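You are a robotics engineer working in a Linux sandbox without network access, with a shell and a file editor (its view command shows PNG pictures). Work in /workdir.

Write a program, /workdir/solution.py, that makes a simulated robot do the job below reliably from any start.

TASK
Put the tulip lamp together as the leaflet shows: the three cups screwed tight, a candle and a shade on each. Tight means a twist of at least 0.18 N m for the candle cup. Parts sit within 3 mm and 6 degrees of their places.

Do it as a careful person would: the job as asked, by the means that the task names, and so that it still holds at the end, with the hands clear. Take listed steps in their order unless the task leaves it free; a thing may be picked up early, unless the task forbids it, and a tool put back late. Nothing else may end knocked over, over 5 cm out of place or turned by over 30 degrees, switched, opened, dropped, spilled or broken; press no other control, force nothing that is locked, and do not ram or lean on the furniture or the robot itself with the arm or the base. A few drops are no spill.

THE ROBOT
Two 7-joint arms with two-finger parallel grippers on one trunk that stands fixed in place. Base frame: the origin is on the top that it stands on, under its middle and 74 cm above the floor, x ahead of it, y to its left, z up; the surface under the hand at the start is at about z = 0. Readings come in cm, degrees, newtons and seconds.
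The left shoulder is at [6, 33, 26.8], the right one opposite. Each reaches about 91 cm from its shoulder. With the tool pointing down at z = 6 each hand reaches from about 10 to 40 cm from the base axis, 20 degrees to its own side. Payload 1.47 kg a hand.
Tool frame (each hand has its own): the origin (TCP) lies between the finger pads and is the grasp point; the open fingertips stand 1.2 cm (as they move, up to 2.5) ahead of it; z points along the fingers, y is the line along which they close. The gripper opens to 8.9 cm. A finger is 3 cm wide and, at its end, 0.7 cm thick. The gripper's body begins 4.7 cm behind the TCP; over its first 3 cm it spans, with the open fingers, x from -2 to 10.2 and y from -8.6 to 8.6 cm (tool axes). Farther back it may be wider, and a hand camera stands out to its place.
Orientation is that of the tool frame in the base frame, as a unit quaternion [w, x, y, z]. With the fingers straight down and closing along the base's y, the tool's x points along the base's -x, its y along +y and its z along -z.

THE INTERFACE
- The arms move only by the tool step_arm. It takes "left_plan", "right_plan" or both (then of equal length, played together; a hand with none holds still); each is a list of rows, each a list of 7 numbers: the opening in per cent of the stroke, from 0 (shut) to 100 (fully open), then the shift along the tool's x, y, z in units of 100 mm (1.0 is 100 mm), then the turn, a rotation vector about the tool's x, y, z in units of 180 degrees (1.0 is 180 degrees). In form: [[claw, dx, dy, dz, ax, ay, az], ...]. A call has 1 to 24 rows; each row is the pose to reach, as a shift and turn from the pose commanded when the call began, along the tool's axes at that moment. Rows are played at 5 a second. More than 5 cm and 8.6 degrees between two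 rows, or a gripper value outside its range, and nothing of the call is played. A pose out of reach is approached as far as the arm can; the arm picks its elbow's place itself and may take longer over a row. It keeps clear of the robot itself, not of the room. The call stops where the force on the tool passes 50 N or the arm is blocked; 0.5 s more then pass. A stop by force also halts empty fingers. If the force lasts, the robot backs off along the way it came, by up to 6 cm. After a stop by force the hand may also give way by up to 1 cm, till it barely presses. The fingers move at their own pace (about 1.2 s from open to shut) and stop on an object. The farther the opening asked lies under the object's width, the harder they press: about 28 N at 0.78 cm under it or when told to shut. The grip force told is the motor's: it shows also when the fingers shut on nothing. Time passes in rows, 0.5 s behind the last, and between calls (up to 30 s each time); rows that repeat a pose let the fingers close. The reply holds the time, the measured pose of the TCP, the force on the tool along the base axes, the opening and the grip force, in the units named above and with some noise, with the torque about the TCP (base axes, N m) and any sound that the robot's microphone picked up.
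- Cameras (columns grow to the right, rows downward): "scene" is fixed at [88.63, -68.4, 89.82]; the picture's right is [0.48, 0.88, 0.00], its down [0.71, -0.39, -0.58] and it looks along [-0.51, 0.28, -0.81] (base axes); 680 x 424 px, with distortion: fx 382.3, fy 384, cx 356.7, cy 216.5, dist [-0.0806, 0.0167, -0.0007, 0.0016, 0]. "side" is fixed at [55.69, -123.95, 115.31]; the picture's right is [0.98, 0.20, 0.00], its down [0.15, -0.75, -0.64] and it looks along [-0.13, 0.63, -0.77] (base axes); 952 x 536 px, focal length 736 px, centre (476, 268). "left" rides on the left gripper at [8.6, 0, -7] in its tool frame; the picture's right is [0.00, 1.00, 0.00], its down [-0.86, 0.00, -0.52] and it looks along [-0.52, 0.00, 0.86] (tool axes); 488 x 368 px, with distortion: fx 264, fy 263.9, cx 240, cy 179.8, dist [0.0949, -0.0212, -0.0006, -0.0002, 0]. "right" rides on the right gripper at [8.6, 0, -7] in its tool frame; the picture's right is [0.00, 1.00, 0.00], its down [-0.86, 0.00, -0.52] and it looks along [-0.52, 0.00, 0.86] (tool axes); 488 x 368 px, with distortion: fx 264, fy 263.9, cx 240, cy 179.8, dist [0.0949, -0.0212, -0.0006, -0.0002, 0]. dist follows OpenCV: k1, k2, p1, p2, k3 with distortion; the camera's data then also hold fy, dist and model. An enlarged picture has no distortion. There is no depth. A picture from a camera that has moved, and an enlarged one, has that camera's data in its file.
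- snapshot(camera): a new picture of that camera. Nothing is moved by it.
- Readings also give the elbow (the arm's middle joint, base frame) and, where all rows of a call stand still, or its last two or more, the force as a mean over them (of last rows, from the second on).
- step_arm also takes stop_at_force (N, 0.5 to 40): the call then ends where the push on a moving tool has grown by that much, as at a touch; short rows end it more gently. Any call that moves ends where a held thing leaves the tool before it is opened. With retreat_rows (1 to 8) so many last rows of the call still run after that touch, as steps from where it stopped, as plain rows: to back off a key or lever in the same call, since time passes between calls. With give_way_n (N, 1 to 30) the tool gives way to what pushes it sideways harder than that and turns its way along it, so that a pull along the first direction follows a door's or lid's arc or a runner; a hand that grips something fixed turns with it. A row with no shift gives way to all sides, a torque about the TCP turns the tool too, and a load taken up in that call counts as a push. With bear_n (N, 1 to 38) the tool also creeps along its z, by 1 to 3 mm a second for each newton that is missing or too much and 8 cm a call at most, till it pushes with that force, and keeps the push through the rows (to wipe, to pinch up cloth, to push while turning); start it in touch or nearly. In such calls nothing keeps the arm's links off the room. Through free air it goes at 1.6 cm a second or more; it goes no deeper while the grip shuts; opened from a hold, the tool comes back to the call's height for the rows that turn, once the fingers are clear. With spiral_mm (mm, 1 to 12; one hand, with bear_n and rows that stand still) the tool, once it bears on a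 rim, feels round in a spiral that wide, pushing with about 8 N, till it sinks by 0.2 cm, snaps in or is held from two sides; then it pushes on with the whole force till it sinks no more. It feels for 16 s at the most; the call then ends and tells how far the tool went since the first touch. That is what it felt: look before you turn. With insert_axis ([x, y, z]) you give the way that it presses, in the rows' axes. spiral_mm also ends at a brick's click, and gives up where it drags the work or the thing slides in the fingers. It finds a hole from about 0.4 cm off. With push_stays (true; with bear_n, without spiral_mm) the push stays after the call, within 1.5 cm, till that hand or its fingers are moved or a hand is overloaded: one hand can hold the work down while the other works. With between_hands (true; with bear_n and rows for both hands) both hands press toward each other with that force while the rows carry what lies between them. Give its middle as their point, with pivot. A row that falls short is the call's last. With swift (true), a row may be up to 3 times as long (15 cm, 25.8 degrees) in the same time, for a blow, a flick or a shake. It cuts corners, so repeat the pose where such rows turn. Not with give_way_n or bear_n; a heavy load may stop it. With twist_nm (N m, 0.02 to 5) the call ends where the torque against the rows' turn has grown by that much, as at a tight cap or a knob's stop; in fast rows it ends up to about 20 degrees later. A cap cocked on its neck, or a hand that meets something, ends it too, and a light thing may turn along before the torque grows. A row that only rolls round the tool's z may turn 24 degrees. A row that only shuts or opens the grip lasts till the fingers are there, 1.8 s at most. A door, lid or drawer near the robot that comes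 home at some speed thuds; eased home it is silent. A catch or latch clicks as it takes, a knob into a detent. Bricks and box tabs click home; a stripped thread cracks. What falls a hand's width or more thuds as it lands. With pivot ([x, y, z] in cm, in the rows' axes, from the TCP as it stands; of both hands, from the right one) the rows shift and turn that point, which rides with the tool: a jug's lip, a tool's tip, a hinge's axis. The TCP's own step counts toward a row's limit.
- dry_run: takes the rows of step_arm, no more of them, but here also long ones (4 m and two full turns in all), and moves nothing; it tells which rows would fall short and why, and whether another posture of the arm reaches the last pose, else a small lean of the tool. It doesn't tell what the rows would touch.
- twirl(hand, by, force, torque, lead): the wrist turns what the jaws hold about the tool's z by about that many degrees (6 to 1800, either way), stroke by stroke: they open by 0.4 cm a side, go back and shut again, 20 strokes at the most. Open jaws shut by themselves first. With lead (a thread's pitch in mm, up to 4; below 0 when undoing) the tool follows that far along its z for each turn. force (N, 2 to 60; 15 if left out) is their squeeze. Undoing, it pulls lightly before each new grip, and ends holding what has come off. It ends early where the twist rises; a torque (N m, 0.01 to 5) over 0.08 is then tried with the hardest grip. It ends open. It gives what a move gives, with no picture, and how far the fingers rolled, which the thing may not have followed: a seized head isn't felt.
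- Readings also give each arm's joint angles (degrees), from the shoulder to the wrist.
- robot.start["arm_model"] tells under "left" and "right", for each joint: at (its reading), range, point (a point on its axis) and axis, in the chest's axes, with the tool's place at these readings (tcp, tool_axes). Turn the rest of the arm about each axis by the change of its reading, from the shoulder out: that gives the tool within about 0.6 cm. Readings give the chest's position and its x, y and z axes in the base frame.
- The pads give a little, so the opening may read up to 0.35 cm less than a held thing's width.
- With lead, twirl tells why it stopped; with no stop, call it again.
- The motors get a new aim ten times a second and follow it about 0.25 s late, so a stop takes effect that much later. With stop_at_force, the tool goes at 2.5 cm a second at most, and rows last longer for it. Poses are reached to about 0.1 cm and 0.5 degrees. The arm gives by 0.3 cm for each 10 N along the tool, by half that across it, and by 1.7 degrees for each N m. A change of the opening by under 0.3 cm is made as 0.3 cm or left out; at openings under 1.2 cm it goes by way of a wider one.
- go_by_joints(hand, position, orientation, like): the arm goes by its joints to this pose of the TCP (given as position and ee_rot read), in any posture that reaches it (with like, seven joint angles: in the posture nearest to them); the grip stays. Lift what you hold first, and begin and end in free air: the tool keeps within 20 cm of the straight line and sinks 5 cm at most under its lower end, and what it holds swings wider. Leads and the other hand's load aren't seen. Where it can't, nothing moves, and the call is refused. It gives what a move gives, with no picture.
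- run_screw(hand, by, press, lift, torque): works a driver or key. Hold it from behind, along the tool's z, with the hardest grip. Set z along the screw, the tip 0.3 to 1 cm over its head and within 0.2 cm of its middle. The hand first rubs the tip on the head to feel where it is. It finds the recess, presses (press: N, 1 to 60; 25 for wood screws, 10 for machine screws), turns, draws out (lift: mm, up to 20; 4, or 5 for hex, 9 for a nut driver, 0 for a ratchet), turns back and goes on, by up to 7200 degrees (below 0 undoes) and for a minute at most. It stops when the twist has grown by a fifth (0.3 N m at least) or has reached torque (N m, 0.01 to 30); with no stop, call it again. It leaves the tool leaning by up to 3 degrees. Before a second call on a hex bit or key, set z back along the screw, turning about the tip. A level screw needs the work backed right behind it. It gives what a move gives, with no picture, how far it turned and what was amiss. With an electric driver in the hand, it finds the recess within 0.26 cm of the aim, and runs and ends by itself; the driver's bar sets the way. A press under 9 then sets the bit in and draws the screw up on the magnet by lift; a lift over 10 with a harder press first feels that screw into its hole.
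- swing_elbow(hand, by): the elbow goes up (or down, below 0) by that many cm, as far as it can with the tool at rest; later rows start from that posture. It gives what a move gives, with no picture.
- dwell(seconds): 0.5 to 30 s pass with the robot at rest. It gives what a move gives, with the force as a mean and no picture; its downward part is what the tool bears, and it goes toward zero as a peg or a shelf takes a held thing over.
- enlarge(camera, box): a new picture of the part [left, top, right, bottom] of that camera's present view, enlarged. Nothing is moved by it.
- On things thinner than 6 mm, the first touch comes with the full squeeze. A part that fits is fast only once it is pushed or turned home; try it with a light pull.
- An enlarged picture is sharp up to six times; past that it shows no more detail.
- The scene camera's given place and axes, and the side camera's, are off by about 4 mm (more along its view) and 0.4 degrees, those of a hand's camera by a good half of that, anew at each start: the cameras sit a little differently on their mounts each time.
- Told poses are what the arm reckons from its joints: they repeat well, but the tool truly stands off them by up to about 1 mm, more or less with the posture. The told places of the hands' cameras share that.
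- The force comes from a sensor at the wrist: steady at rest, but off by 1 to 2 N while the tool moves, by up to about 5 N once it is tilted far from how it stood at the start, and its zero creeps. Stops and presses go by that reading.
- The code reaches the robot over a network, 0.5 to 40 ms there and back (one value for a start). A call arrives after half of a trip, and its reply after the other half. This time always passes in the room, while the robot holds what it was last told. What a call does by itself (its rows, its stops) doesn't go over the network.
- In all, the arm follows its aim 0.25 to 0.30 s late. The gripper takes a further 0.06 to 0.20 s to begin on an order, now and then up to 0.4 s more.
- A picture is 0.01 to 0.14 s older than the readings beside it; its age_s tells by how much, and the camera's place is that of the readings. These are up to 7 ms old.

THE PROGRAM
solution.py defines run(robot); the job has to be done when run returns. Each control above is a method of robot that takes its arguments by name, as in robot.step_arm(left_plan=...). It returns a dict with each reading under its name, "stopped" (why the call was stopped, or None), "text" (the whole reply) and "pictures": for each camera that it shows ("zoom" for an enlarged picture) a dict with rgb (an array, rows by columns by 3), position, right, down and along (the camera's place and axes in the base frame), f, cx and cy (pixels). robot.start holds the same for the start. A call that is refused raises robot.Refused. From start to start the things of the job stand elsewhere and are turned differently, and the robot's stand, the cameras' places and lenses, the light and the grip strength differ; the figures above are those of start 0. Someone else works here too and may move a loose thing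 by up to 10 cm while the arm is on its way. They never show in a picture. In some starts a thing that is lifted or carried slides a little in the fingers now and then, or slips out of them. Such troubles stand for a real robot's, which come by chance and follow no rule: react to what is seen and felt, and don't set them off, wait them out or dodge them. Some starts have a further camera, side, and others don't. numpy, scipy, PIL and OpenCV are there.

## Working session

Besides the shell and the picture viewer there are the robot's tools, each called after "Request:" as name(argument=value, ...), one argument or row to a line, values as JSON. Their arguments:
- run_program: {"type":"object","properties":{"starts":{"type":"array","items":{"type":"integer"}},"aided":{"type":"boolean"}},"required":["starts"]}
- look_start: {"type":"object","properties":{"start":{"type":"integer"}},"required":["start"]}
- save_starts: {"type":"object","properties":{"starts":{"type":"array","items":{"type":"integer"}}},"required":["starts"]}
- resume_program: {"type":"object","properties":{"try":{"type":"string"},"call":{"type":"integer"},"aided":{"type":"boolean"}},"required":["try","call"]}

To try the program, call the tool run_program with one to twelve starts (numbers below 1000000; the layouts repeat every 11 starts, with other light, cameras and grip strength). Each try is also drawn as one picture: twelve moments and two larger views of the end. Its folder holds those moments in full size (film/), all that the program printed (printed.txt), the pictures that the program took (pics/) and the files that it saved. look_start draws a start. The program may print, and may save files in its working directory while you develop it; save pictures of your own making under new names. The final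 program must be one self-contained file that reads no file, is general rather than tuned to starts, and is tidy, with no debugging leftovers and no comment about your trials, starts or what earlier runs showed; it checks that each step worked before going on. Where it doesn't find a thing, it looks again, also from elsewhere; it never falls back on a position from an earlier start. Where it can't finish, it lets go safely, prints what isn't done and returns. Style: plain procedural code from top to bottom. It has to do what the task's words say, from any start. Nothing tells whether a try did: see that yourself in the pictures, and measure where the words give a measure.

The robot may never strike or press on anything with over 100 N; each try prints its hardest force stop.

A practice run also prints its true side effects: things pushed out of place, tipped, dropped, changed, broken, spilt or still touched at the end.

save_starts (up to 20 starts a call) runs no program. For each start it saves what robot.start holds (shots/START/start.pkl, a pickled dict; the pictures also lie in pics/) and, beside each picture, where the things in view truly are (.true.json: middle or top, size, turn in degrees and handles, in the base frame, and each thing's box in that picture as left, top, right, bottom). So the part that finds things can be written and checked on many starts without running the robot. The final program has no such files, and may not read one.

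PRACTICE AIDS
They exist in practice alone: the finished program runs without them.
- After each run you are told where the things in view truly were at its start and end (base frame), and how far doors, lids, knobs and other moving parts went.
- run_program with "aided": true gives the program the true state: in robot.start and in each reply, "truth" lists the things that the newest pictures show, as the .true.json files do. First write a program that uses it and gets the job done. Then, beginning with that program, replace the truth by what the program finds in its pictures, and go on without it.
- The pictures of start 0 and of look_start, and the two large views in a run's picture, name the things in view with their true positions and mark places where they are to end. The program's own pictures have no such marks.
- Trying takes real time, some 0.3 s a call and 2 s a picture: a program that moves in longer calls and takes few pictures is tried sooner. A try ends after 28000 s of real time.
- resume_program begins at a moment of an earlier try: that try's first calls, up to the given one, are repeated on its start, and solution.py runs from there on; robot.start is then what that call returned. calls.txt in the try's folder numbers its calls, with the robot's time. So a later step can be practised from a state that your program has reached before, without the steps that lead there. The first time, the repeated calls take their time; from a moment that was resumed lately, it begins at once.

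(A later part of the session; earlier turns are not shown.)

```bash
cd /workdir && sed -n 420,900p solution.py
```

```text
    before, here, after = strength[:, :-2], strength[:, 1:-1], strength[:, 2:]
    straight = (across / (xx + yy + 1e-6))[:, 1:-1] ** 4
    worth = ((here >= before) & (here > after)) * straight * here ** 2 / (here ** 2 + (4 * view["grain"]) ** 2)
    worth = worth * np.exp(-2 * (steps[1:-1] / reach) ** 2)
    best = np.arange(len(points)), worth.argmax(1)
    fine = (after - before)[best] / np.maximum((2 * here - before - after)[best], 1e-6) / 2
    return steps[1:-1][best[1]] + fine.clip(-0.5, 0.5) * (steps[1] - steps[0]), worth[best]


def edge_equations(view, things, others, reach):
    """Weighted equations g @ (shift of the point) = offset that would bring the edges onto the picture's."""
    points, normals, _ = edges(view, things, others)
    if len(points) == 0:
        return points, points, np.zeros(0)
    depth = (points - view["p"]) @ view["R"][:, 2]
    offsets, weights = edge_offsets(view, points, normals, max(2.5, reach * view["f"] / np.median(depth)))
    motions = (project(view, points[:, None] + 0.01 * np.eye(3)) - project(view, points)[:, None]) / 0.01
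    g = np.einsum("nkc,nc->nk", motions, normals)
    scale = np.sqrt(weights) / (1.0 + 0.05 * view["f"] / depth)
    return points, g * scale[:, None], offsets * scale


def freedom(shifts=(), turns=()):
    """The ways in which a fit may move a thing: shifts in cm and turns in degrees, each as far as is likely."""
    return np.array([np.r_[s, 0, 0, 0] for s in shifts] + [np.r_[0, 0, 0, np.radians(t)] for t in turns])


def refine(views, things, ways, others=(), pivot=None, reaches=(0.25, 0.15, 0.1, 0.08)):
    """The things, moved in the given ways till their edges lie on those in the pictures."""
    pivot = middle(things[0]) if pivot is None else pivot
    amounts = np.zeros(len(ways))
    for reach in reaches:
        twist = amounts @ ways
        rows, offsets = [np.eye(len(ways))], [-amounts]
        for view in views:
            points, g, offset = edge_equations(view, moved(things, twist, pivot), others, reach)
            rows.append(np.hstack([g, np.cross(points - pivot - twist[:3], g)]) @ ways.T)
            offsets.append(offset)
        amounts = amounts + np.linalg.lstsq(np.vstack(rows), np.concatenate(offsets), rcond=None)[0]
    return moved(things, amounts @ ways, pivot)


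def edge_match(view, things, others=()):
    """How well the picture shows the things' edges (0 to 1), and what share of them is in view."""
    points, normals, share = edges(view, things, others)
    if len(points) < 8:
        return 0.0, 0.0
    slack = 0.5 + 0.04 * view["f"] / distance_seen(view, things)
    pixels = project(view, points) + np.array([-slack, 0, slack])[:, None, None] * normals
    return float(agreement(view, pixels, normals).max(0).mean()), share


def calibrate(views, things):
    """Fits the mount of the views' camera together with the level place of things that they all show."""
    camera, pivot = views[0]["camera"], things[0]["p"]
    likely = np.r_[[0.25] * 3, [np.radians(0.3)] * 3]
    ways = freedom([X, Y])
    for reach in (0.6, 0.4, 0.3, 0.2, 0.15, 0.1, 0.08, 0.08):
        mount = world["mount"].get(camera, np.zeros(6))
        rows, offsets = [np.eye(8)], [np.r_[-mount / likely, 0, 0]]
        for view in views:
            points, g, offset = edge_equations(mounted(view), things, (), reach)
            own = -np.hstack([g @ view["R"], np.cross(points - view["p"], g) @ view["R"]]) * likely
            rows.append(np.hstack([own, g[:, :2]]) * 0.3)
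            offsets.append(offset * 0.3)
        change = np.linalg.lstsq(np.vstack(rows), np.concatenate(offsets), rcond=None)[0]
        world["mount"][camera] = mount + change[:6] * likely
        things = moved(things, change[6:] @ ways, pivot)
    for view in views:
        mounted(view)
    return things


# ---------------------------------------------------------------- finding things

COUNT = dict(foot=1, block=1, stem=1, collar=1, branch=1, dish=3, cup=3, candle=3, shade=3)
GROUPS = (("red", ("shade", "stem")), ("yellow", ("foot",)), ("yellow", ("block",)), ("yellow", ("branch",)),
          ("yellow", ("cup", "collar")), ("pale", ("dish", "candle")))
# The least match of edges that counts as a find.
SURE = 0.56
# The tilts, other than upright, at which a part can come to rest.
FALLEN = dict(stem=(180, 104, 84, 64), collar=(90,), branch=(90, -90), dish=(180,), cup=(180, 120, 90, 57),
              candle=(180, 90), shade=(180, 90, 76))
# The range of half widths that a thing's patch of colour can have.
GIRTH = {"shade": (1.2, 5), "stem": (0.9, 3.2), "foot": (3, 8), "block": (1.4, 4), "branch": (0.7, 2.6),
         "cup": (1.0, 3.2), "collar": (0.7, 2.4), "dish": (0.9, 4.5), "candle": (0.45, 3.5)}


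def robot_screens(camera):
    """Solids for what the robot itself hides from this camera."""
    solids = solids_of(world["fixtures"])
    for hand in ("left", "right"):
        p, R = tool_pose(hand)
        solids += finger_solids(p, R, float(read("opening", hand)))
        joints = forward(hand, read("joint angles", hand))[2][0]
        solids.append(rod(7.0, joints[0], joints[3]))
        if hand != camera:
            solids += [rod(6.5, joints[3], joints[4]), rod(6.0, joints[4], p - 22 * R[:, 2]),
                       box((17, 16, 22), p + R @ [2.5, 0, -26], R)]
    return solids


def colours(view):
    """Masks for red, yellow and pale things and for printed paper, judged against the table's own grey."""
    if "colours" not in view:
        per_cm = view["f"] / view["p"][2]
        rgb = cv2.GaussianBlur(view["rgb"].astype(np.float32), (0, 0), 1.0) + 8
        light, tint = np.log(rgb.mean(2)), np.log(rgb[:, :, :2] / rgb[:, :, 1:])
        free = view["inside"] & ~grown(silhouette(view, view["screens"]), 3)
        strength = np.sqrt(view["tensor"][:, :, 0] + view["tensor"][:, :, 2])
        plain = free & grown(strength < 2.2 * view["grain"], -3) & (np.abs(tint).max(2) < 0.3)
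        if plain.any():
            tint, light = tint - np.median(tint[plain], axis=0), light - np.percentile(light[plain], 40)
        red = (tint[:, :, 0] > 0.3) & (tint[:, :, 0] > 1.3 * tint[:, :, 1])
        yellow = (tint[:, :, 1] > 0.15) & (tint.sum(2) > 0.33) & ~red
        white = (light > 0.25) & (np.abs(tint).max(2) < 0.2)
        pale = ((strength > 4 * view["grain"]) | white) & free & ~grown(red | yellow, 4)
        pale = grown(grown(pale, 0.6 * per_cm), -0.6 * per_cm)
        pale &= ~grown(grown(pale, -4.5 * per_cm), 4.8 * per_cm)
        paper = grown(grown(white & free, 3 * per_cm), -3 * per_cm)
        paper &= grown(paper & grown(red | yellow, -2) & ~grown(~paper, 0.5 * per_cm), 9 * per_cm)
        view["colours"] = dict(free=free, red=red & free, yellow=yellow & free, paper=paper & free, pale=pale & free)
    return view["colours"]


def resting(kind, centre, yaw=0.0, tilt=0.0):
    """A thing at rest on the table with its middle over centre."""
    t = thing(kind, np.zeros(3), turn(Z, yaw) @ turn(X, tilt))
    lowest = min(hull_rings(s)[..., 2].min() for s in solids_of([t]))
    return dict(t, p=(centre - middle(t)) * [1, 1, 0] - lowest * Z)


def upright(t):
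    return t["R"][2, 2] > 0.97


def has_direction(t):
    return t["kind"] in ("block", "branch", "leaflet") or abs(t["R"][2, 2]) < 0.97


def settle(views, things, others, reach=0.6, turning=4.0):
    """Fits things that stand on the table to the views, from a guess that may be off by about so much."""
    turning *= has_direction(things[0])
    turns = np.unique(turning * np.linspace(-1, 1, 7))
    things = search(views, things, level_twists(reach, max(reach / 8, 0.2), turns), others)
    return refine(views, things, freedom([X, Y], [turning * Z]), others)


def support(views, things, others):
    """Over all views: how well the things' edges show, and how many whole sights of them that comes from."""
    match, share = np.array([edge_match(view, things, others) for view in views]).T
    return (match * share).sum() / max(share.sum(), 1e-6), share.sum()


def patch_near(view, pixels, start, kind):
    """The middle and the direction of the patch of pixels that a thing of this kind at start would cover."""
    height = min(height_of(kind), 2 * radius_of(kind), 2.0 if kind == "foot" else 9) / 2
    span = {"branch": 11, "block": 9, "foot": 7}.get(kind, 0.65 * np.hypot(height_of(kind), 2 * radius_of(kind)))
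    window = span * view["f"] / np.linalg.norm(point_at(view, start, height) - view["p"])
    for _ in range(3):
        near = pixels[np.linalg.norm(pixels - start, axis=1) < window]
        start = near.mean(0) if len(near) else start
    axis = np.linalg.eigh((near - start).T @ (near - start))[1][:, 1]
    return start, azimuth(point_at(view, start + axis, height) - point_at(view, start, height))


def guesses(view, pixels, start, kind, fallen):
    """Poses, upright or fallen, in which a thing of this kind would cover the patch."""
    pixel, direction = patch_near(view, pixels, start, kind)
    for tilt in FALLEN.get(kind, ()) if fallen else (0,):
        if kind in ("branch", "block") or tilt in (0, 180):
            yaws = [direction]
        else:
            yaws = direction + 90 + np.arange(0, 360, 180 if kind == "candle" else 45)
        for yaw in yaws:
            height = 1.0 if kind == "foot" else middle(resting(kind, np.zeros(3), yaw, tilt))[2]
            yield resting(kind, point_at(view, pixel, height), yaw, tilt)


def overlaps(t, others):
    own = part_balls(t["kind"])[:, :3] @ t["R"].T + t["p"] if t["kind"] in FALLEN else middle(t)[None]
    solids = solids_of([o for o in others if o["kind"] != "leaflet"] + world["fixtures"])
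    return any(distance_to(solid, own).min() < -0.1 for solid in solids)


def judge(view, views, guess, colour, others):
    """Fits a guess; returns the fitted thing and its merit, which is positive only for a sure find."""
    slim = guess["kind"] in ("branch", "block", "candle")
    t = settle([view], [guess], others, 2.4 if colour == "pale" else 1.6, 9 if slim else 21)[0]
    match, share = edge_match(view, [t], others)
    if match < 0.5 or share < 0.45:
        return t, -1
    t = settle(views, [t], others, 0.6)[0] if len(views) > 1 else t
    t["match"], sights = support(views, [t], others)
    disproved = any(old["kind"] == t["kind"] and np.linalg.norm(old["p"] - t["p"]) < 1 for old in world["phantoms"])
    if disproved and t["match"] < 0.72:
        return t, -1
    masks = colours(view)
    body = silhouette(view, solids_of([t])) & masks["free"]
    own = ~(masks["red"] | masks["yellow"]) if colour == "pale" else masks[colour]
    if not body.any() or own[body].mean() < (0.85 if colour == "pale" else 0.35) or sights < 0.6:
        return t, -1
    size = np.sqrt(body.sum()) * np.linalg.norm(t["p"] - view["p"]) / view["f"]
    return t, (t["match"] - SURE) * size * min(sights, 2.5)


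def patches(view, colour, known):
    """Patches of this colour that no known thing explains: thickest pixel, half width in cm, and pixels."""
    per_cm = view["f"] / view["p"][2]
    mask = colours(view)[colour] & ~grown(silhouette(view, solids_of(known, BULK_SEEN)), 0.35 * per_cm)
    mask = grown(grown(mask, 0.8 * per_cm), -0.8 * per_cm) & grown(view["inside"], -2)
    labels, depth = cv2.connectedComponents(mask.astype(np.uint8))[1], thickness(mask)
    for _ in range(20):
        row, column = np.unravel_index(depth.argmax(), depth.shape)
        start, width = np.array([column, row], float), depth[row, column]
        if width < 0.4 * per_cm:
            return
        spot = point_at(view, start, 1.5)
        if within_room(spot):
            pixels = np.argwhere(labels == labels[row, column])[:, ::-1].astype(float)
            yield start, width * ((spot - view["p"]) @ view["R"][:, 2]) / view["f"], pixels
        cv2.circle(depth, (int(column), int(row)), int(2 * width + 1.0 * per_cm), 0, -1)


def find_group(views, colour, kinds, known, fallen):
    """Things of these kinds that the views show besides the known ones, the surest first."""
    candidates = []
    for view in views:
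        certain = [t for _, t in candidates if t["match"] > 0.75 and t["kind"] == kinds[0]]
        for start, girth, pixels in patches(view, colour, known + certain):
            for kind in [k for k in kinds if GIRTH[k][0] < girth < GIRTH[k][1]]:
                for guess in guesses(view, pixels, start, kind, fallen):
                    t, merit = judge(view, views, guess, colour, known + certain)
                    if merit > 0:
                        candidates.append((merit, t))
    found = []
    for _, t in sorted(candidates, key=lambda candidate: -candidate[0]):
        if not overlaps(t, known + found) and not any(overlaps(other, [t]) for other in found):
            found.append(t)
    return found


def within_room(spot):
    near = min(level_distance(spot, arm_base(hand)) for hand in ("left", "right")) < 92
    return near and (not world["wall"] or spot @ world["wall"][0] < world["wall"][1])


def find_leaflet(views):
    """The leaflet is the white, leaning board with grey table round it."""
    grid = np.stack(np.meshgrid(np.arange(-30, 130), np.arange(-90, 90)), -1).astype(float)
    board = SHAPES["leaflet"][0]
    front = [board["p"] + board["R"] @ [x, 0, z] for x in np.linspace(-19.5, 19.5, 9) for z in (1.5, 8, 15, 22, 28)]
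    around = [np.array([x, -11.5, 0]) for x in np.linspace(-20, 20, 15)]
    around += [board["p"] + board["R"] @ [x, 0, z] for x in (-23, 23) for z in np.linspace(1.5, 28, 9)]
    layers = {}
    for height in {round(point[2], 1) for point in front + around}:
        points = np.dstack([grid, np.full(grid.shape[:2], height)])
        votes = [sample(colours(v)["paper"] * 2.0 - colours(v)["free"], project(v, points)) for v in views]
        layers[height] = np.sum(votes, 0).astype(np.float32)
    candidates = []
    for yaw in range(0, 360, 4):
        total = 0
        for points, weight in ((front, 1.0), (around, -1.0)):
            for point in points:
                x, y, _ = turn(Z, yaw) @ point
                total = total + weight * np.roll(layers[round(point[2], 1)], (-round(y), -round(x)), (0, 1))
        candidates.append((total.max(), thing("leaflet", [*grid.reshape(-1, 2)[total.argmax()], 0], turn(Z, yaw))))
    fitted = [settle(views, [t], [], 2.0)[0] for _, t in sorted(candidates, key=lambda c: -c[0])[:12:2]]
    best = max(fitted, key=lambda t: np.prod(support(views, [t], [])))
    return best if support(views, [best], [])[0] > 0.4 else None


def find_all(views, known, missing, elsewhere=()):
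    """New things in the views: the missing numbers of each kind, and upright ones of kinds thought to be elsewhere."""
    found = []
    for fallen in (False, True):
        for colour, kinds in GROUPS:
            short = {kind: missing.get(kind, 0) - sum(t["kind"] == kind for t in found) for kind in kinds}
            kinds = [k for k in kinds if (short[k] > 0 and k in FALLEN if fallen else short[k] > 0 or k in elsewhere)]
            for t in find_group(views, colour, kinds, known + found, fallen) if kinds else ():
                if short[t["kind"]] > 0 or t["kind"] in elsewhere and not fallen and t["match"] > 0.68:
                    found.append(t)
                    short[t["kind"]] -= 1
    return found


# ---------------------------------------------------------------- the arms

HANDS = ("left", "right")
STROKE = 8.89
TRAVEL_MARGIN = 2.0
TRAVEL_HEIGHT = 10.0
# Small changes of the joint angles, with which an arm that is hemmed in looks for a way out.
SIDESTEPS = np.random.default_rng(0).normal(size=(400, 7)) * [7, 7, 0, 7, 9, 9, 9]


def call(name, **arguments):
    """Runs a control that moves, and keeps its readings."""
    world["reading"] = getattr(world["robot"], name)(**arguments)
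    return world["reading"]


def read(name, hand=None):
    return np.array(world["reading"][f"{hand or world['hand']}_{name}"], float)


def tool_pose(hand=None):
    return read("position", hand), Rotation.from_quat(np.roll(read("ee_rot", hand), -1)).as_matrix()


def idle_hand(hand=None):
    return "left" if (hand or world["hand"]) == "right" else "right"


def arm_base(hand=None):
    return (np.array(world["model"][hand or world["hand"]]["point"][0]) + world["chest"]) * [1, 1, 0]


def forward(hand, q):
    """For rows of joint angles: the tool's pose, and a point and the axis of each joint."""
    model = world["model"][hand]
    q = np.atleast_2d(q)
    R, shift = np.tile(np.eye(3), (len(q), 1, 1)), np.tile(world["chest"], (len(q), 1))
    points, axes = [], []
    for i in range(7):
        axis, point = unit(np.array(model["axis"][i])), np.array(model["point"][i])
        points.append(R @ point + shift)
        axes.append(R @ axis)
        R = R @ Rotation.from_rotvec(np.radians(q[:, i:i + 1] - model["at"][i]) * axis).as_matrix()
        shift = points[-1] - R @ point
    return R @ model["tcp"] + shift, R @ np.array(model["tool_axes"]).T, np.stack(points, 1), np.stack(axes, 1)


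def postures(hand, p, R):
    """Joint angles with the elbow upright for these poses, and whether each is within the joints' ranges."""
    model = world["model"][hand]
    p, R = np.atleast_2d(p), R.reshape(-1, 3, 3)
    sense = np.sign(model["axis"][0][2])
    bearing = azimuth(p - 25 * R[:, :, 2] - arm_base(hand))
    q = np.tile([0.0, -15, 0, 120, 0, 70, 0], (len(p), 1))
    q[:, 0] = sense * bearing
    q[:, 6] = wrap(sense * (bearing - azimuth(np.cross(R[:, :, 1], -Z))))
    free = [0, 1, 3, 4, 5, 6]
    for _ in range(25):
        at, axes_now, points, axes = forward(hand, q)
        error = np.hstack([p - at, 20 * Rotation.from_matrix(R @ axes_now.transpose(0, 2, 1)).as_rotvec()])
        J = np.concatenate([np.cross(axes, at[:, None] - points), 20 * axes], 2)[:, free]
        step = np.degrees(np.linalg.solve(J @ J.transpose(0, 2, 1) + np.eye(6), J @ error[:, :, None])[:, :, 0])
        q[:, free] += step * np.minimum(1, 20 / (np.abs(step).max(1, keepdims=True) + 1e-9))
    q[:, 6] = wrap(q[:, 6])
    low, high = np.array(model["range"]).T
    inside = ((q > low + 3) & (q < high - 3)).all(1) & (q[:, 3] > 35) & (q[:, 5] > 3)
    return q, inside & (np.linalg.norm(error, axis=1) < 0.1)


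def hand_balls(opening):
    """Balls (x, y, z, radius) that cover the hand, in the tool frame; the first twelve are the fingers."""
    y, tip = opening / 2, fingertip(opening)
    balls = [(x, s * (y + 0.45), tip - 0.5, 0.65) for s in (-1, 1) for x in (-1, 1)]
    balls += [(x, s * (y + 0.7), tip - z, 0.95) for s in (-1, 1) for x in (-0.7, 0.7) for z in (1.7, 3.2)]
    for s in (-1, 1):
        balls += [(0, s * (y + 1.0), tip - 4.8, 1.5), (0, s * (y + 2.8), tip - 6.5, 1.7),
                  (0, s * (y + 2.8), tip - 8.2, 1.7), (0, s * 3, -7, 2.7), (0, s * 2, -10.5, 3.5)]
    balls += [(0, 0, -7, 2.7), (-4, 0, -9.6, 2.7), (8.9, 0, -7.9, 2.9), (5.5, 0, -10.5, 1.6)]
    balls += [(0, 0, -z, 4.8) for z in (14, 18, 22, 25)]
    return np.array(balls)


def arm_balls(points):
    """Balls (N, 6, 4) round the wrist, the forearm and the upper arm."""
    shoulder, elbow, wrist = points[:, 0], points[:, 3], points[:, 4]
    centres = [wrist, (2 * wrist + elbow) / 3, (wrist + 2 * elbow) / 3, elbow, (elbow + shoulder) / 2, shoulder]
    radii = np.tile([6.5, 7, 8, 9, 9, 8], (len(points), 1))
    return np.concatenate([np.stack(centres, 1), radii[:, :, None]], 2)


def body_balls(hand, q, opening):
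    p, R, points, _ = forward(hand, q)
    balls = hand_balls(opening)
    placed = p[:, None] + balls[:, :3] @ R.transpose(0, 2, 1)
    placed = np.concatenate([placed, np.tile(balls[None, :, 3:], (len(p), 1, 1))], 2)
    return np.concatenate([placed, arm_balls(points)], 1)


def part_balls(kind):
    """Balls (x, y, z, radius) that cover a part, in its own frame."""
    if kind == "branch":
        return np.array([(x, 0, 1.7, 2.3) for x in np.linspace(-8.5, 8.5, 7)])
    radius, height = radius_of(kind), height_of(kind)
    if height < radius:
        return np.array([(*(heading(a)[:2] * (radius - 0.8)), height / 2, 1.1) for a in range(0, 360, 40)])
    return np.array([(0, 0, z, radius * 1.1) for z in np.linspace(radius * 0.6, height - radius * 0.6, 5)])


def room_things():
    return world["fixtures"] + world["furniture"] + world["lamp"] + world["loose"]


def clearance(hand, q, opening, held=None, ignore=None):
    """For rows of joint angles: the least distance of the arm, and of what it holds, from everything else."""
    balls = body_balls(hand, q, opening)
    gaps = [(balls[:, 12:, 2] - balls[:, 12:, 3]).min(1)]
    if held:
        p, R, _, _ = forward(hand, q)
        own = part_balls(held["kind"])
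        placed = p[:, None] + (own[:, :3] @ held["R"].T + held["p"]) @ R.transpose(0, 2, 1)
        balls = np.concatenate([np.concatenate([placed, np.tile(own[None, :, 3:], (len(p), 1, 1))], 2), balls], 1)
    moving = balls[:, :-2]
    for solid in solids_of([t for t in room_things() if t is not ignore], BULK):
        gaps.append((distance_to(solid, moving[..., :3]) - moving[..., 3]).min(1))
    others = body_balls(idle_hand(hand), read("joint angles", idle_hand(hand)), STROKE)[0, 12:]
    apart = np.linalg.norm(moving[:, :, None, :3] - others[:, :3], axis=-1) - moving[:, :, None, 3] - others[:, 3]
    gaps.append(apart.min((1, 2)) - 3.5)
    if world["wall"]:
        normal, offset = world["wall"]
        gaps.append((offset - moving[..., :3] @ normal - moving[..., 3]).min(1))
    return np.min(gaps, 0)


def rows_to(p, R, step=4.0, hand=None):
    """Rows for a straight move from where the tool is; the last ones are shorter."""
    hand = hand or world["hand"]
    start, axes = tool_pose(hand)
    shift, rotation = (p - start) @ axes, Rotation.from_matrix(axes.T @ R).as_rotvec()
    count = int(np.clip(np.ceil(max(np.linalg.norm(shift) / step, np.linalg.norm(rotation) / 0.12)), 1, 24))
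    return [[world["claw"][hand]] + [float(v) for v in np.r_[shift / 10, rotation / np.pi] * (i + 1) / count]
            for i in range(count)]


def go(p, R=None, step=4.0, hand=None, **options):
    """A straight move; returns why it stopped, if it did."""
    hand = hand or world["hand"]
    R = tool_pose(hand)[1] if R is None else R
    return call("step_arm", **{hand + "_plan": rows_to(p, R, step, hand)}, **options)["stopped"]


def set_opening(width):
    """Sends the working hand's fingers to this opening."""
    world["claw"][world["hand"]] = float(np.clip(100 * width / STROKE, 0, 100))
    call("step_arm", **{world["hand"] + "_plan": [[world["claw"][world["hand"]], 0, 0, 0, 0, 0, 0]]})


def raised_postures(hand, q):
    """Postures with the tool upright and high above the table, near the bearing at which q has the tool."""
    p, base = forward(hand, q)[0][0], arm_base(hand)
    bearing, reach = azimuth(p - base), np.clip(level_distance(p, base), 22, 60)
    spots = [base + r * heading(bearing) + height * Z for r in (reach, 17, 24, 36, 48) for height in (20, 28, 36, 44)]
    raised, inside = postures(hand, np.array(spots), np.array([tool_down(bearing)] * len(spots)))
    raised[:, 6] = q[6]
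    return list(raised[inside])


def find_route(hand, goal):
    """Postures from the present one to goal whose way is clear, or None."""
    start, opening = read("joint angles", hand), float(read("opening", hand))
    held = world["held"] if hand == world["hand"] else None
    ends = np.array([start, goal])
    end_points, end_gaps = forward(hand, ends)[0], clearance(hand, ends, opening, held)
    hang = held["p"][2] if held else 2.5
    low, high = np.array(world["model"][hand]["range"]).T

    def clear(a, b, widening=0.2):
        q = np.linspace(a, b, int(np.abs(b - a).max() / 3) + 3)
        points = forward(hand, q)[0]
        from_ends = np.linalg.norm(points[:, None] - end_points, axis=2)
        lowest = np.minimum(TRAVEL_HEIGHT + hang, (end_points[:, 2] - 1 + 0.4 * from_ends).min(1))
        needed = np.minimum(TRAVEL_MARGIN, (end_gaps - 0.4 + widening * from_ends).min(1))
        return (points[:, 2] >= lowest).all() and (clearance(hand, q, opening, held) >= needed).all()

    def joined(a, b):
        if clear(a, b):
            return [a, b]
        vias = raised_postures(hand, a) + raised_postures(hand, b)
        ups, downs = [q for q in vias if clear(a, q)], [q for q in vias if clear(q, b)]
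        routes = [[a, up, b] if up is down else [a, up, down, b] for up in ups for down in downs]
        routes.sort(key=lambda route: (np.linalg.norm(np.diff(route, axis=0)[:, :6], axis=1) + 15).sum())
        return next((route for route in routes if len(route) == 3 or clear(route[1], route[2])), None)

    def roomier(q):
        near = np.clip(q + SIDESTEPS, low + 3, high - 3)
        worth = np.minimum(clearance(hand, near, opening, held), 5) + 0.15 * forward(hand, near)[0][:, 2]
```

```bash
cd /workdir && sed -n 900,1400p solution.py
```

```text
        worth = np.minimum(clearance(hand, near, opening, held), 5) + 0.15 * forward(hand, near)[0][:, 2]
        return [other for other in near[np.argsort(-worth)[:60]] if clear(q, other, 0.06)][:1]

    way_out, way_in = [start], [goal]
    for _ in range(4 * (end_gaps[1] >= 0)):
        between = joined(way_out[-1], way_in[0])
        if between:
            return way_out[:-1] + between + way_in[1:]
        way_out, way_in = way_out + roomier(way_out[-1]), roomier(way_in[0]) + way_in
    return None


def hop(hand, q, p, R):
    """One move by the joints, or a straight one where the arm finds no way; returns whether it got there."""
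    for attempt in range(5):
        try:
            stopped = call("go_by_joints", hand=hand, position=p.tolist(), like=q.tolist(),
                           orientation=np.roll(Rotation.from_matrix(R).as_quat(), 1).tolist())["stopped"]
            break
        except world["robot"].Refused as refusal:
            stopped = refusal
            if attempt == 0 and go(p, R, 3.0, hand):
                break
    if stopped:
        note("a move was not finished:", stopped)
    return not stopped


def travel(p, R, hand=None):
    """Takes the tool to this pose by a clear way; returns whether it got there."""
    hand = hand or world["hand"]
    goal, inside = postures(hand, p, R)
    if np.abs(goal[0] - read("joint angles", hand)).max() < 0.3:
        return True
    route = find_route(hand, goal[0]) if inside[0] else None
    if route is None:
        return False
    longest = 35 if world["held"] else 70
    hops = []
    for a, b in zip(route, route[1:]):
        count = int(np.abs((b - a) * [1, 1, 1, 1, 0.5, 1, 0.4]).max() / longest) + 1
        hops += list(np.linspace(a, b, count + 1)[1:])
    poses = [[value[0] for value in forward(hand, q)[:2]] for q in hops[:-1]] + [(p, R)]
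    return all(hop(hand, q, *pose) for q, pose in zip(hops, poses))


def note(*words):
    print(f"{world['reading']['time']:7.1f} s ", *words)


# ---------------------------------------------------------------- looking round

# Poses of the hand as bearing, reach, height and lean.
PARK = (0, 17, 42, 8)
NEAR_SURVEY = [(10, 27, 35, 10), (-20, 30, 38, 45), (-45, 26, 35, 10), (-90, 24, 35, 15)]
FAR_SURVEY = [(-72, 44, 35, 22), (-28, 44, 35, 15), (2, 58, 35, 25), (30, 52, 35, 25)]
SECOND_SURVEY = [(-105, 36, 38, 25), (-85, 52, 36, 35), (-55, 56, 36, 30), (-45, 38, 30, 25), (-12, 42, 32, 30),
                 (15, 64, 34, 45), (42, 40, 32, 25), (70, 24, 36, 15), (-10, 18, 30, -5)]


def polar_pose(hand, bearing, reach, height, lean):
    """A pose by bearing (outwards counts as positive) and reach from the arm's base."""
    bearing *= 1 if hand == "left" else -1
    return arm_base(hand) + reach * heading(bearing) + height * Z, tool_down(bearing, lean)


def picture_size(camera):
    return np.array(world["start"]["pictures"][camera]["rgb"].shape[1::-1])


def enlarged(camera, low, high):
    """The part of the camera's view between two corners, given as shares of its size.

    A hand's camera is placed by the tool's pose, so that what it measures is in the arm's own reckoning."""
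    size = picture_size(camera)
    box = [int(v) for v in np.r_[low * size, high * size]]
    shot = world["robot"].enlarge(camera=camera, box=box)["pictures"]["zoom"]
    if camera in HANDS:
        p, R = tool_pose(camera)
        shot = dict(shot, position=p + R @ world["lens"][camera]["p"])
    return shot


def wide_view(camera, tiled=True):
    """The camera's whole view; from four enlarged tiles it is sharper."""
    if tiled:
        corners = np.array([(0, 0), (0.46, 0), (0, 0.46), (0.46, 0.46)])
        shot = stitched([enlarged(camera, corner, corner + 0.54) for corner in corners])
    else:
        shot = enlarged(camera, np.zeros(2), np.ones(2))
    return view_of(shot, camera, robot_screens(camera))


def close_view(centre, radius):
    """An enlarged picture of a ball, by the working hand's camera."""
    hand = world["hand"]
    (p, R), lens = tool_pose(), world["lens"][hand]
    eye = dict(lens, p=p + R @ lens["p"], R=R @ lens["R"])
    size = picture_size(hand)
    half = np.clip(1.25 * radius * eye["f"] / np.linalg.norm(centre - eye["p"]) / size[1], 1 / 12, 0.5)
    spot = np.clip(project(eye, centre) / size, half, 1 - half)
    return view_of(enlarged(hand, spot - half, spot + half), hand, robot_screens(hand))


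def lens_of(hand):
    """The hand's camera in its tool frame."""
    shot, (p, R) = world["start"]["pictures"][hand], tool_pose(hand)
    return dict(p=(shot["position"] - p) @ R, R=R.T @ np.column_stack([shot["right"], shot["down"], shot["along"]]),
                f=shot["f"], centre=np.array([shot["cx"], shot["cy"]]))


def rest():
    call("dwell", seconds=0.5)


def size_of(t):
    return 10.0 if t["kind"] == "branch" else np.hypot(height_of(t["kind"]) / 2, radius_of(t["kind"]))


def held_things():
    """What the hand holds, in the base frame."""
    if not world["held"]:
        return []
    p, R = tool_pose()
    return [thing(world["held"]["kind"], p + R @ world["held"]["p"], R @ world["held"]["R"])]


def known_things(without=None):
    return [t for t in world["furniture"] + world["lamp"] + world["loose"] if t is not without] + held_things()


def forget(t):
    world["loose"] = [other for other in world["loose"] if other is not t]


def disprove(t):
    """Forgets a thing that the pictures don't show, and notes that its place may be a misleading one."""
    note("there is no", t["kind"], "at", middle(t)[:2].round(1))
    world["phantoms"].append(t)
    forget(t)


def missing_things():
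    known = [t for t in known_things() if not t.get("doubted")]
    return {kind: count - sum(t["kind"] == kind for t in known) for kind, count in COUNT.items() if kind != "foot"}


def update_map(views):
    """Brings the list of loose things into line with the views."""
    unseen = []
    for t in world["loose"]:
        others = known_things(t)
        if support(views, [t], others)[1] < 0.6:
            unseen.append(t)
            continue
        fitted = settle(views, [t], others)[0]
        match = support(views, [fitted], others)[0]
        if match > SURE:
            t.update(fitted)
        elif match < 0.42:
            disprove(t)
    missing = missing_things()
    for t in find_all(views, known_things(), missing, [t["kind"] for t in unseen]):
        missing[t["kind"]] -= 1
        earlier = [old for old in unseen if old["kind"] == t["kind"] and level_distance(old["p"], t["p"]) < 12]
        if missing[t["kind"]] < 0 and earlier:
            forget(earlier[0])
        world["loose"].append(t)


def survey_views(poses):
    views = []
    for pose in poses:
        if travel(*polar_pose(world["hand"], *pose)):
            rest()
            views.append(wide_view(world["hand"]))
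    return views


def complete_map():
    """Looks from further places for as long as things are missing."""
    if max(missing_things().values()) > 0:
        update_map([wide_view(idle_hand())])
    for pose in SECOND_SURVEY:
        if max(missing_things().values()) > 0:
            views = survey_views([pose])
            if views:
                update_map(views)
    lacking = {kind: count for kind, count in missing_things().items() if count > 0}
    if lacking:
        note("not found:", lacking)


def poses_over(spot, swings):
    """Survey poses from which the camera has this spot well in view."""
    offset = spot - arm_base()
    bearing = azimuth(offset) * (1 if world["hand"] == "left" else -1)
    return [(bearing + swing, np.clip(np.linalg.norm(offset[:2]) - 4, 20, 60), 37, 22) for swing in swings]


def look_for_lost(near):
    """Looks for lost parts, first round this place, then all over the table."""
    for poses in (poses_over(near, (-15, 15)), NEAR_SURVEY + FAR_SURVEY):
        views = survey_views(poses)
        if views:
            update_map(views)
        if max(missing_things().values()) <= 0:
            return
    complete_map()


def measure_foot(views):
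    """Looks at the foot from four sides and measures its place, its key's direction and the camera's mount.

    Returns whether the pictures agree; they don't where the foot has been moved meanwhile."""
    lamp, mount, disc_views, key_views = world["lamp"], dict(world["mount"]), [], []
    spot = lamp[0]["p"]
    for yaw, height in ((-135, 24), (-45, 17), (45, 24), (135, 17)):
        if travel(spot + height * Z, tool_down(azimuth(spot - arm_base()) + yaw)):
            rest()
            disc_views.append(close_view(spot + Z, 6.3))
            key_views.append(close_view(spot + 11 * Z, 2.6))
    if len(disc_views) < 2:
        return False
    foot, *parts = calibrate(views + disc_views, lamp)
    key_views = [mounted(view) for view in key_views]
    others = [thing("pin", foot["p"])] + parts
    keys = [thing("key", foot["p"], turn(Z, yaw)) for yaw in range(0, 180, 5)]
    key = max(keys, key=lambda k: support(key_views, [k], others)[0])
    foot, *parts = calibrate(views + disc_views + key_views, [dict(key, kind="foot")] + parts)
    key = dict(foot, kind="key")
    key = refine(key_views, [key], freedom([], [5 * Z]), others, foot["p"], (0.1, 0.08, 0.05, 0.05))[0]
    if min(edge_match(view, [foot] + parts)[0] for view in disc_views) < 0.5:
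        world["mount"] = mount
        return False
    world["lamp"] = [dict(key, kind="foot")] + parts
    return True


def find_foot(views):
    """Finds the bare foot in the views and measures it; returns whether that worked."""
    for some in [views] + [[view] for view in views[::-1]]:
        feet = find_all(some, world["furniture"], dict(foot=1))
        if feet:
            world["lamp"] = calibrate(some, feet)
            return measure_foot(some)
    return False


def choose_hand():
    """Draws both arms in and picks the one nearer to the parts; returns whether any were seen."""
    for hand in HANDS:
        p, R = tool_pose(hand)
        go(p * [1, 1, 0] + max(p[2], 37) * Z, R, hand=hand)
    for bearing in (0, -35):
        for hand in HANDS * 2:
            travel(*polar_pose(hand, bearing, *PARK[1:]), hand=hand)
        rest()
        views = [wide_view(camera) for camera in (*HANDS, "scene")]
        seen = [t for view in views for t in find_all([view], [], {}, ("foot", "block", "shade"))]
        spots = [t["p"] for t in seen if t["kind"] == "foot"] or [t["p"] for t in seen]
        if spots:
            world["hand"] = min(HANDS, key=lambda h: level_distance(arm_base(h), np.array(spots)).mean())
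            return True
    return False


def map_room():
    """Finds the leaflet, the foot and the parts; returns whether the work can begin."""
    if not choose_hand():
        return False
    views = survey_views(NEAR_SURVEY)
    leaflet = find_leaflet(views)
    if leaflet is None:
        views += survey_views([(bearing, 22, 40, 50) for bearing in (-60, -20, 20)])
        leaflet = find_leaflet(views)
    if leaflet is not None:
        world["furniture"] = [leaflet]
        world["wall"] = leaflet["R"][:, 1], leaflet["p"] @ leaflet["R"][:, 1] + 16
    views += survey_views(FAR_SURVEY)
    if not find_foot(views):
        views = survey_views(NEAR_SURVEY + FAR_SURVEY + SECOND_SURVEY[2:7])
        if not find_foot(views):
            return False
    views = [mounted(view) for view in views]
    world["furniture"] = [settle(views, [t], [], 1.5)[0] for t in world["furniture"]]
    update_map(views)
    complete_map()
    world["table"] = cv2.convexHull(np.array([t["p"][:2] for t in room_things()], np.float32))
    return True


# ---------------------------------------------------------------- picking up

# For a part that stands upright and is taken from above: the fingertips' height on it, and its width there.
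STRAIGHT_GRIP = dict(stem=(4.35, 2.85), collar=(0.25, 3.4), branch=(0.8, 2.7), dish=(0.25, 5.45), cup=(1.45, 4.15),
                     candle=(4.0, 1.9), shade=(4.3, 5.55))
# For any other grip: the height on the part where the pads meet it, and its width there.
WAIST_GRIP = dict(stem=(2.1, 4.25), collar=(0.6, 3.4), branch=(2.2, 2.7), dish=(0.8, 5.45), cup=(1.9, 4.15),
                  candle=(3.8, 1.9), shade=(4.2, 5.6))
# A branch on its side is pinched at the top rim of its hub with the pads' edges, which then stay clear of its arms.
HUB_RIM_GRIP = (4.42, 2.95)
# Flat parts fall upright by themselves when they are let go at this tilt.
TOPPLES = dict(dish=85, collar=50)
# Parts that stand on their heads are first laid down, at this tilt.
ON_ITS_SIDE = dict(stem=104, cup=90, candle=90, shade=90)
ALIKE_AT_BOTH_ENDS = ("stem", "dish", "candle")
# The leans of the tool for a grasp, in the order of their choice.
LEANS = ((0,), (-8, 8, -16, 16), (-24, 24, -30, 32, -35), (42, 52, 60))
LEAN_RANGE = (-35, 64)
# How far under a part's width the fingers are sent.
SQUEEZE = 0.95


def lies(part):
    return abs(part["R"][2, 2]) < 0.97


def skew_of(part, yaw):
    """For a part that lies: how far, from -90 to 90, its axis is turned from running along the pads."""
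    return wrap(2 * (azimuth(part["R"][:, 2]) - yaw)) / 2 if lies(part) else 0.0


def span(kind, skew):
    """The opening that a lying part needs between pads that are askew to it."""
    angle, width = np.radians(abs(skew)), WAIST_GRIP[kind][1]
    across_pads = (width + 3.1 * np.sin(angle)) / (np.cos(angle) + 1e-6)
    return min(across_pads, width * np.cos(angle) + height_of(kind) * np.sin(angle))


def grasp_pose(part, yaw, lean):
    """The tool's pose for taking the part, and the part's width between the pads."""
    kind, R, skew = part["kind"], tool_down(yaw, lean), skew_of(part, yaw)
    if lean == 0 and upright(part):
        height, width = STRAIGHT_GRIP[kind]
        return part["p"] + (height + fingertip(width)) * Z, R, width
    if abs(skew) > 5:
        height, width = height_of(kind) / 2, span(kind, skew)
    else:
        height, width = HUB_RIM_GRIP if kind == "branch" and lies(part) else WAIST_GRIP[kind]
    contact, tip = part["p"] + height * part["R"][:, 2], fingertip(min(width, WAIST_GRIP[kind][1]))
    towards_low_corner = -np.clip(lean / 16, -1, 1) * (contact[2] < 1.3)
    p = contact - R @ [towards_low_corner, 0, tip - 0.9]
    lowest = min((p + R @ [x, 0, tip])[2] for x in (-1.5, 1.5))
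    return p + max(0, 0.22 - lowest) * Z, R, width


def standoff(part, lean):
    """How far back along the fingers the hand waits and looks before it takes the part."""
    top = middle(part)[2] * 2
    return 7.0 if lean > 35 else max(7.0, top / 2 + 4.5)


def grasp_choices(part, leans, askew):
    """Pairs of yaw and lean: square to the part, or askew, which serves only to carry a lying part elsewhere."""
    axis = azimuth(part["R"][:, 2])
    if not lies(part) and askew:
        yaws = []
    elif not lies(part):
        radial = azimuth(part["p"] - arm_base()) + np.arange(-165, 166, 15)
        yaws = azimuth(part["R"][:, 0]) + np.array([0, 180]) if part["kind"] == "branch" else radial
    elif part["kind"] == "branch" and askew:
        yaws = [axis - 90, axis + 90]
    elif part["kind"] == "branch":
        yaws, leans = [axis], [lean for lean in leans if lean in (0, -8)]
    else:
        yaws = [axis + turned for turned in range(0, 360, 18) if (turned % 180 > 0) == askew]
    failed = part.get("failed", ())
    return [(yaw, lean) for yaw in yaws for lean in leans
            if not any(lean == tried and abs(wrap(yaw - near)) < spread for tried, near, spread in failed)]


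def righting(part, yaw, lean):
    """The lean at which to put the part down again, and how many degrees from upright it then comes to rest."""
    kind, axis = part["kind"], part["R"][:, 2]
    tilt = np.degrees(np.arctan2(axis @ heading(yaw), axis[2]))
    senses = (1, -1) if abs(tilt) > 170 else (np.sign(tilt),)
    rests = (0, ON_ITS_SIDE[kind]) if kind in ON_ITS_SIDE and abs(tilt) > 110 else (0,)
    slack = dict(branch=28, candle=5).get(kind, 12)
    for left in rests if abs(skew_of(part, yaw)) < 5 else ():
        for sense in senses:
            new = lean + sense * max(0, abs(tilt) - max(left, TOPPLES.get(kind, 0)))
            if LEAN_RANGE[0] - slack < new < LEAN_RANGE[1] + slack:
                return np.clip(new, *LEAN_RANGE), left
    return lean, tilt_of(part)


def rate_grasps(part, choices, least_room=0.15):
    """For choices of (yaw, lean): grasps that the arm can reach and approach, with the room that each has."""
    if not choices:
        return []
    hand, grasps, poses = world["hand"], [], []
    for yaw, lean in choices:
        p, R, width = grasp_pose(part, yaw, lean)
        back = standoff(part, lean)
        grasps.append(dict(part=part, yaw=yaw, lean=lean, p=p, R=R, width=width, back=back))
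        poses += [(p - share * back * R[:, 2], R) for share in (0, 0.25, 0.5, 0.75, 1)]
    q, inside = postures(hand, np.array([p for p, _ in poses]), np.array([R for _, R in poses]))
    rated = []
    for grasp, q_way, ok in zip(grasps, q.reshape(-1, 5, 7), inside.reshape(-1, 5).all(1)):
        if not ok or np.abs(np.diff(q_way, axis=0)).max() > 30 or grasp["width"] + 1.1 > STROKE:
            continue
        for spare in (1.1,) if part["kind"] == "branch" and lies(part) else (2.0, 1.1):
            opening = min(grasp["width"] + spare, STROKE)
            gaps = clearance(hand, q_way, opening, ignore=part)
            room = min(gaps.min(), gaps[-1] - 0.5)
            if room > (0.6 if spare > 1.5 else least_room):
                worth = min(room, 2.0) + 0.5 * spare - 0.004 * abs(q_way[0, 6]) - 0.02 * abs(grasp["lean"])
                rated.append(dict(grasp, opening=opening, worth=worth))
                break
    return rated


def best_grasp(parts, askew_too=True):
    """The best grasp on any of the parts: from straight above if possible, else one that brings it nearer to that."""
    found = []
    for askew, leans in [(askew, leans) for askew in (False, True)[:1 + askew_too] for leans in LEANS]:
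        if any(grasp["left"] == 0 or askew for grasp in found):
            break
        for part in parts:
            for grasp in rate_grasps(part, grasp_choices(part, leans, askew)):
                put_lean, left = righting(part, grasp["yaw"], grasp["lean"])
                found.append(dict(grasp, put_lean=put_lean, left=left, direct=grasp["lean"] == 0 and upright(part)))
    return max(found, key=lambda grasp: grasp["worth"] - grasp["left"] + 3 * upright(grasp["part"]), default=None)


def other_rests(part):
    """The ways in which a part might rest where this one is thought to."""
    for tilt in (0, *FALLEN[part["kind"]]):
        yaws = [azimuth(part["R"][:, 0])] if part["kind"] == "branch" or tilt in (0, 180) else range(0, 360, 30)
        yield from (resting(part["kind"], middle(part), yaw, tilt) for yaw in yaws)


def confirm(part, reach, doubt=False):
    """Refits a loose part in a close picture; returns whether it is there, and rests as was thought.

    In doubt, the other ways of resting are compared unless the picture fits this one very well."""
    view, others = close_view(middle(part), size_of(part) + reach), known_things(part)
    fitted = settle([view], [part], others, reach)[0]
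    match, share = edge_match(view, [fitted], others)
    if doubt and not part.get("proven") and (match < 0.75 or part["kind"] in ALIKE_AT_BOTH_ENDS or not upright(part)):
        rivals = [settle([view], [t], others, 1.0, 15)[0] for t in other_rests(part)]
        rival = max(rivals, key=lambda t: edge_match(view, [t], others)[0])
        part["proven"] = part["kind"] != "candle"
        if edge_match(view, [rival], others)[0] > max(match + 0.06, SURE):
            part.update(p=rival["p"], R=rival["R"])
            return False
    if match < 0.45 or share < 0.25:
        disprove(part)
        return False
    part.update(p=fitted["p"], R=fitted["R"])
    return True


def regrasp(grasp):
    """The same grasp on the part where it is now known to be, or None if that has no room."""
    part, yaw = grasp["part"], grasp["yaw"]
    yaws = [other for askew in (False, True) for other, _ in grasp_choices(dict(part, failed=()), [0], askew)]
    yaw = min(yaws, key=lambda other: abs(wrap(other - yaw))) if has_direction(part) else yaw
    rated = rate_grasps(part, [(yaw, grasp["lean"])], -0.2)
    return dict(grasp, **rated[0]) if rated else None


def holds(width):
    """Whether the fingers press on something of this width."""
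    return abs(float(read("opening")) - width) < 0.55 and float(read("finger_force")) > 8


def reach_in(grasp):
    """Lowers the open hand round the part; returns whether it got there.

    The arm keeps its distance from its own column, so there the fingers take the part a little further out."""
    outwards = unit((grasp["p"] - arm_base()) * [1, 1, 0])
    for shift in (0.0, 0.35, 0.6, 0.85):
        p = grasp["p"] + shift * outwards
        go(p - (grasp["back"] - 1) * grasp["R"][:, 2], grasp["R"], 2.0)
        if go(p, grasp["R"], 0.5, stop_at_force=6):
            return False
        if np.linalg.norm(tool_pose()[0] - p) < 0.2:
            return True
    return False


def close_on(part, width):
    """Shuts the fingers on the part, which they may turn square to them; returns whether they hold it."""
    p, R = tool_pose()
    skew = skew_of(part, azimuth(np.cross(R[:, 1], -Z)))
    endings = {0.0: width}
    if abs(skew) > 10:
        endings = {ending - skew: span(part["kind"], ending) for ending in np.sign(skew) * np.arange(0, 91, 10)}
    set_opening(min(endings.values()) - SQUEEZE)
    swing = min(endings, key=lambda ending: abs(endings[ending] - 0.1 - float(read("opening"))) + 0.002 * abs(ending))
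    if not holds(endings[swing]):
        return False
    forget(part)
    (p, R), part = tool_pose(), moved([part], np.r_[0, 0, 0, np.radians(swing) * Z], middle(part))[0]
    world["held"] = dict(thing(part["kind"], (part["p"] - p) @ R, R.T @ part["R"]), width=endings[swing])
    world["held"]["p"][1] -= middle(world["held"])[1]
    return True
```

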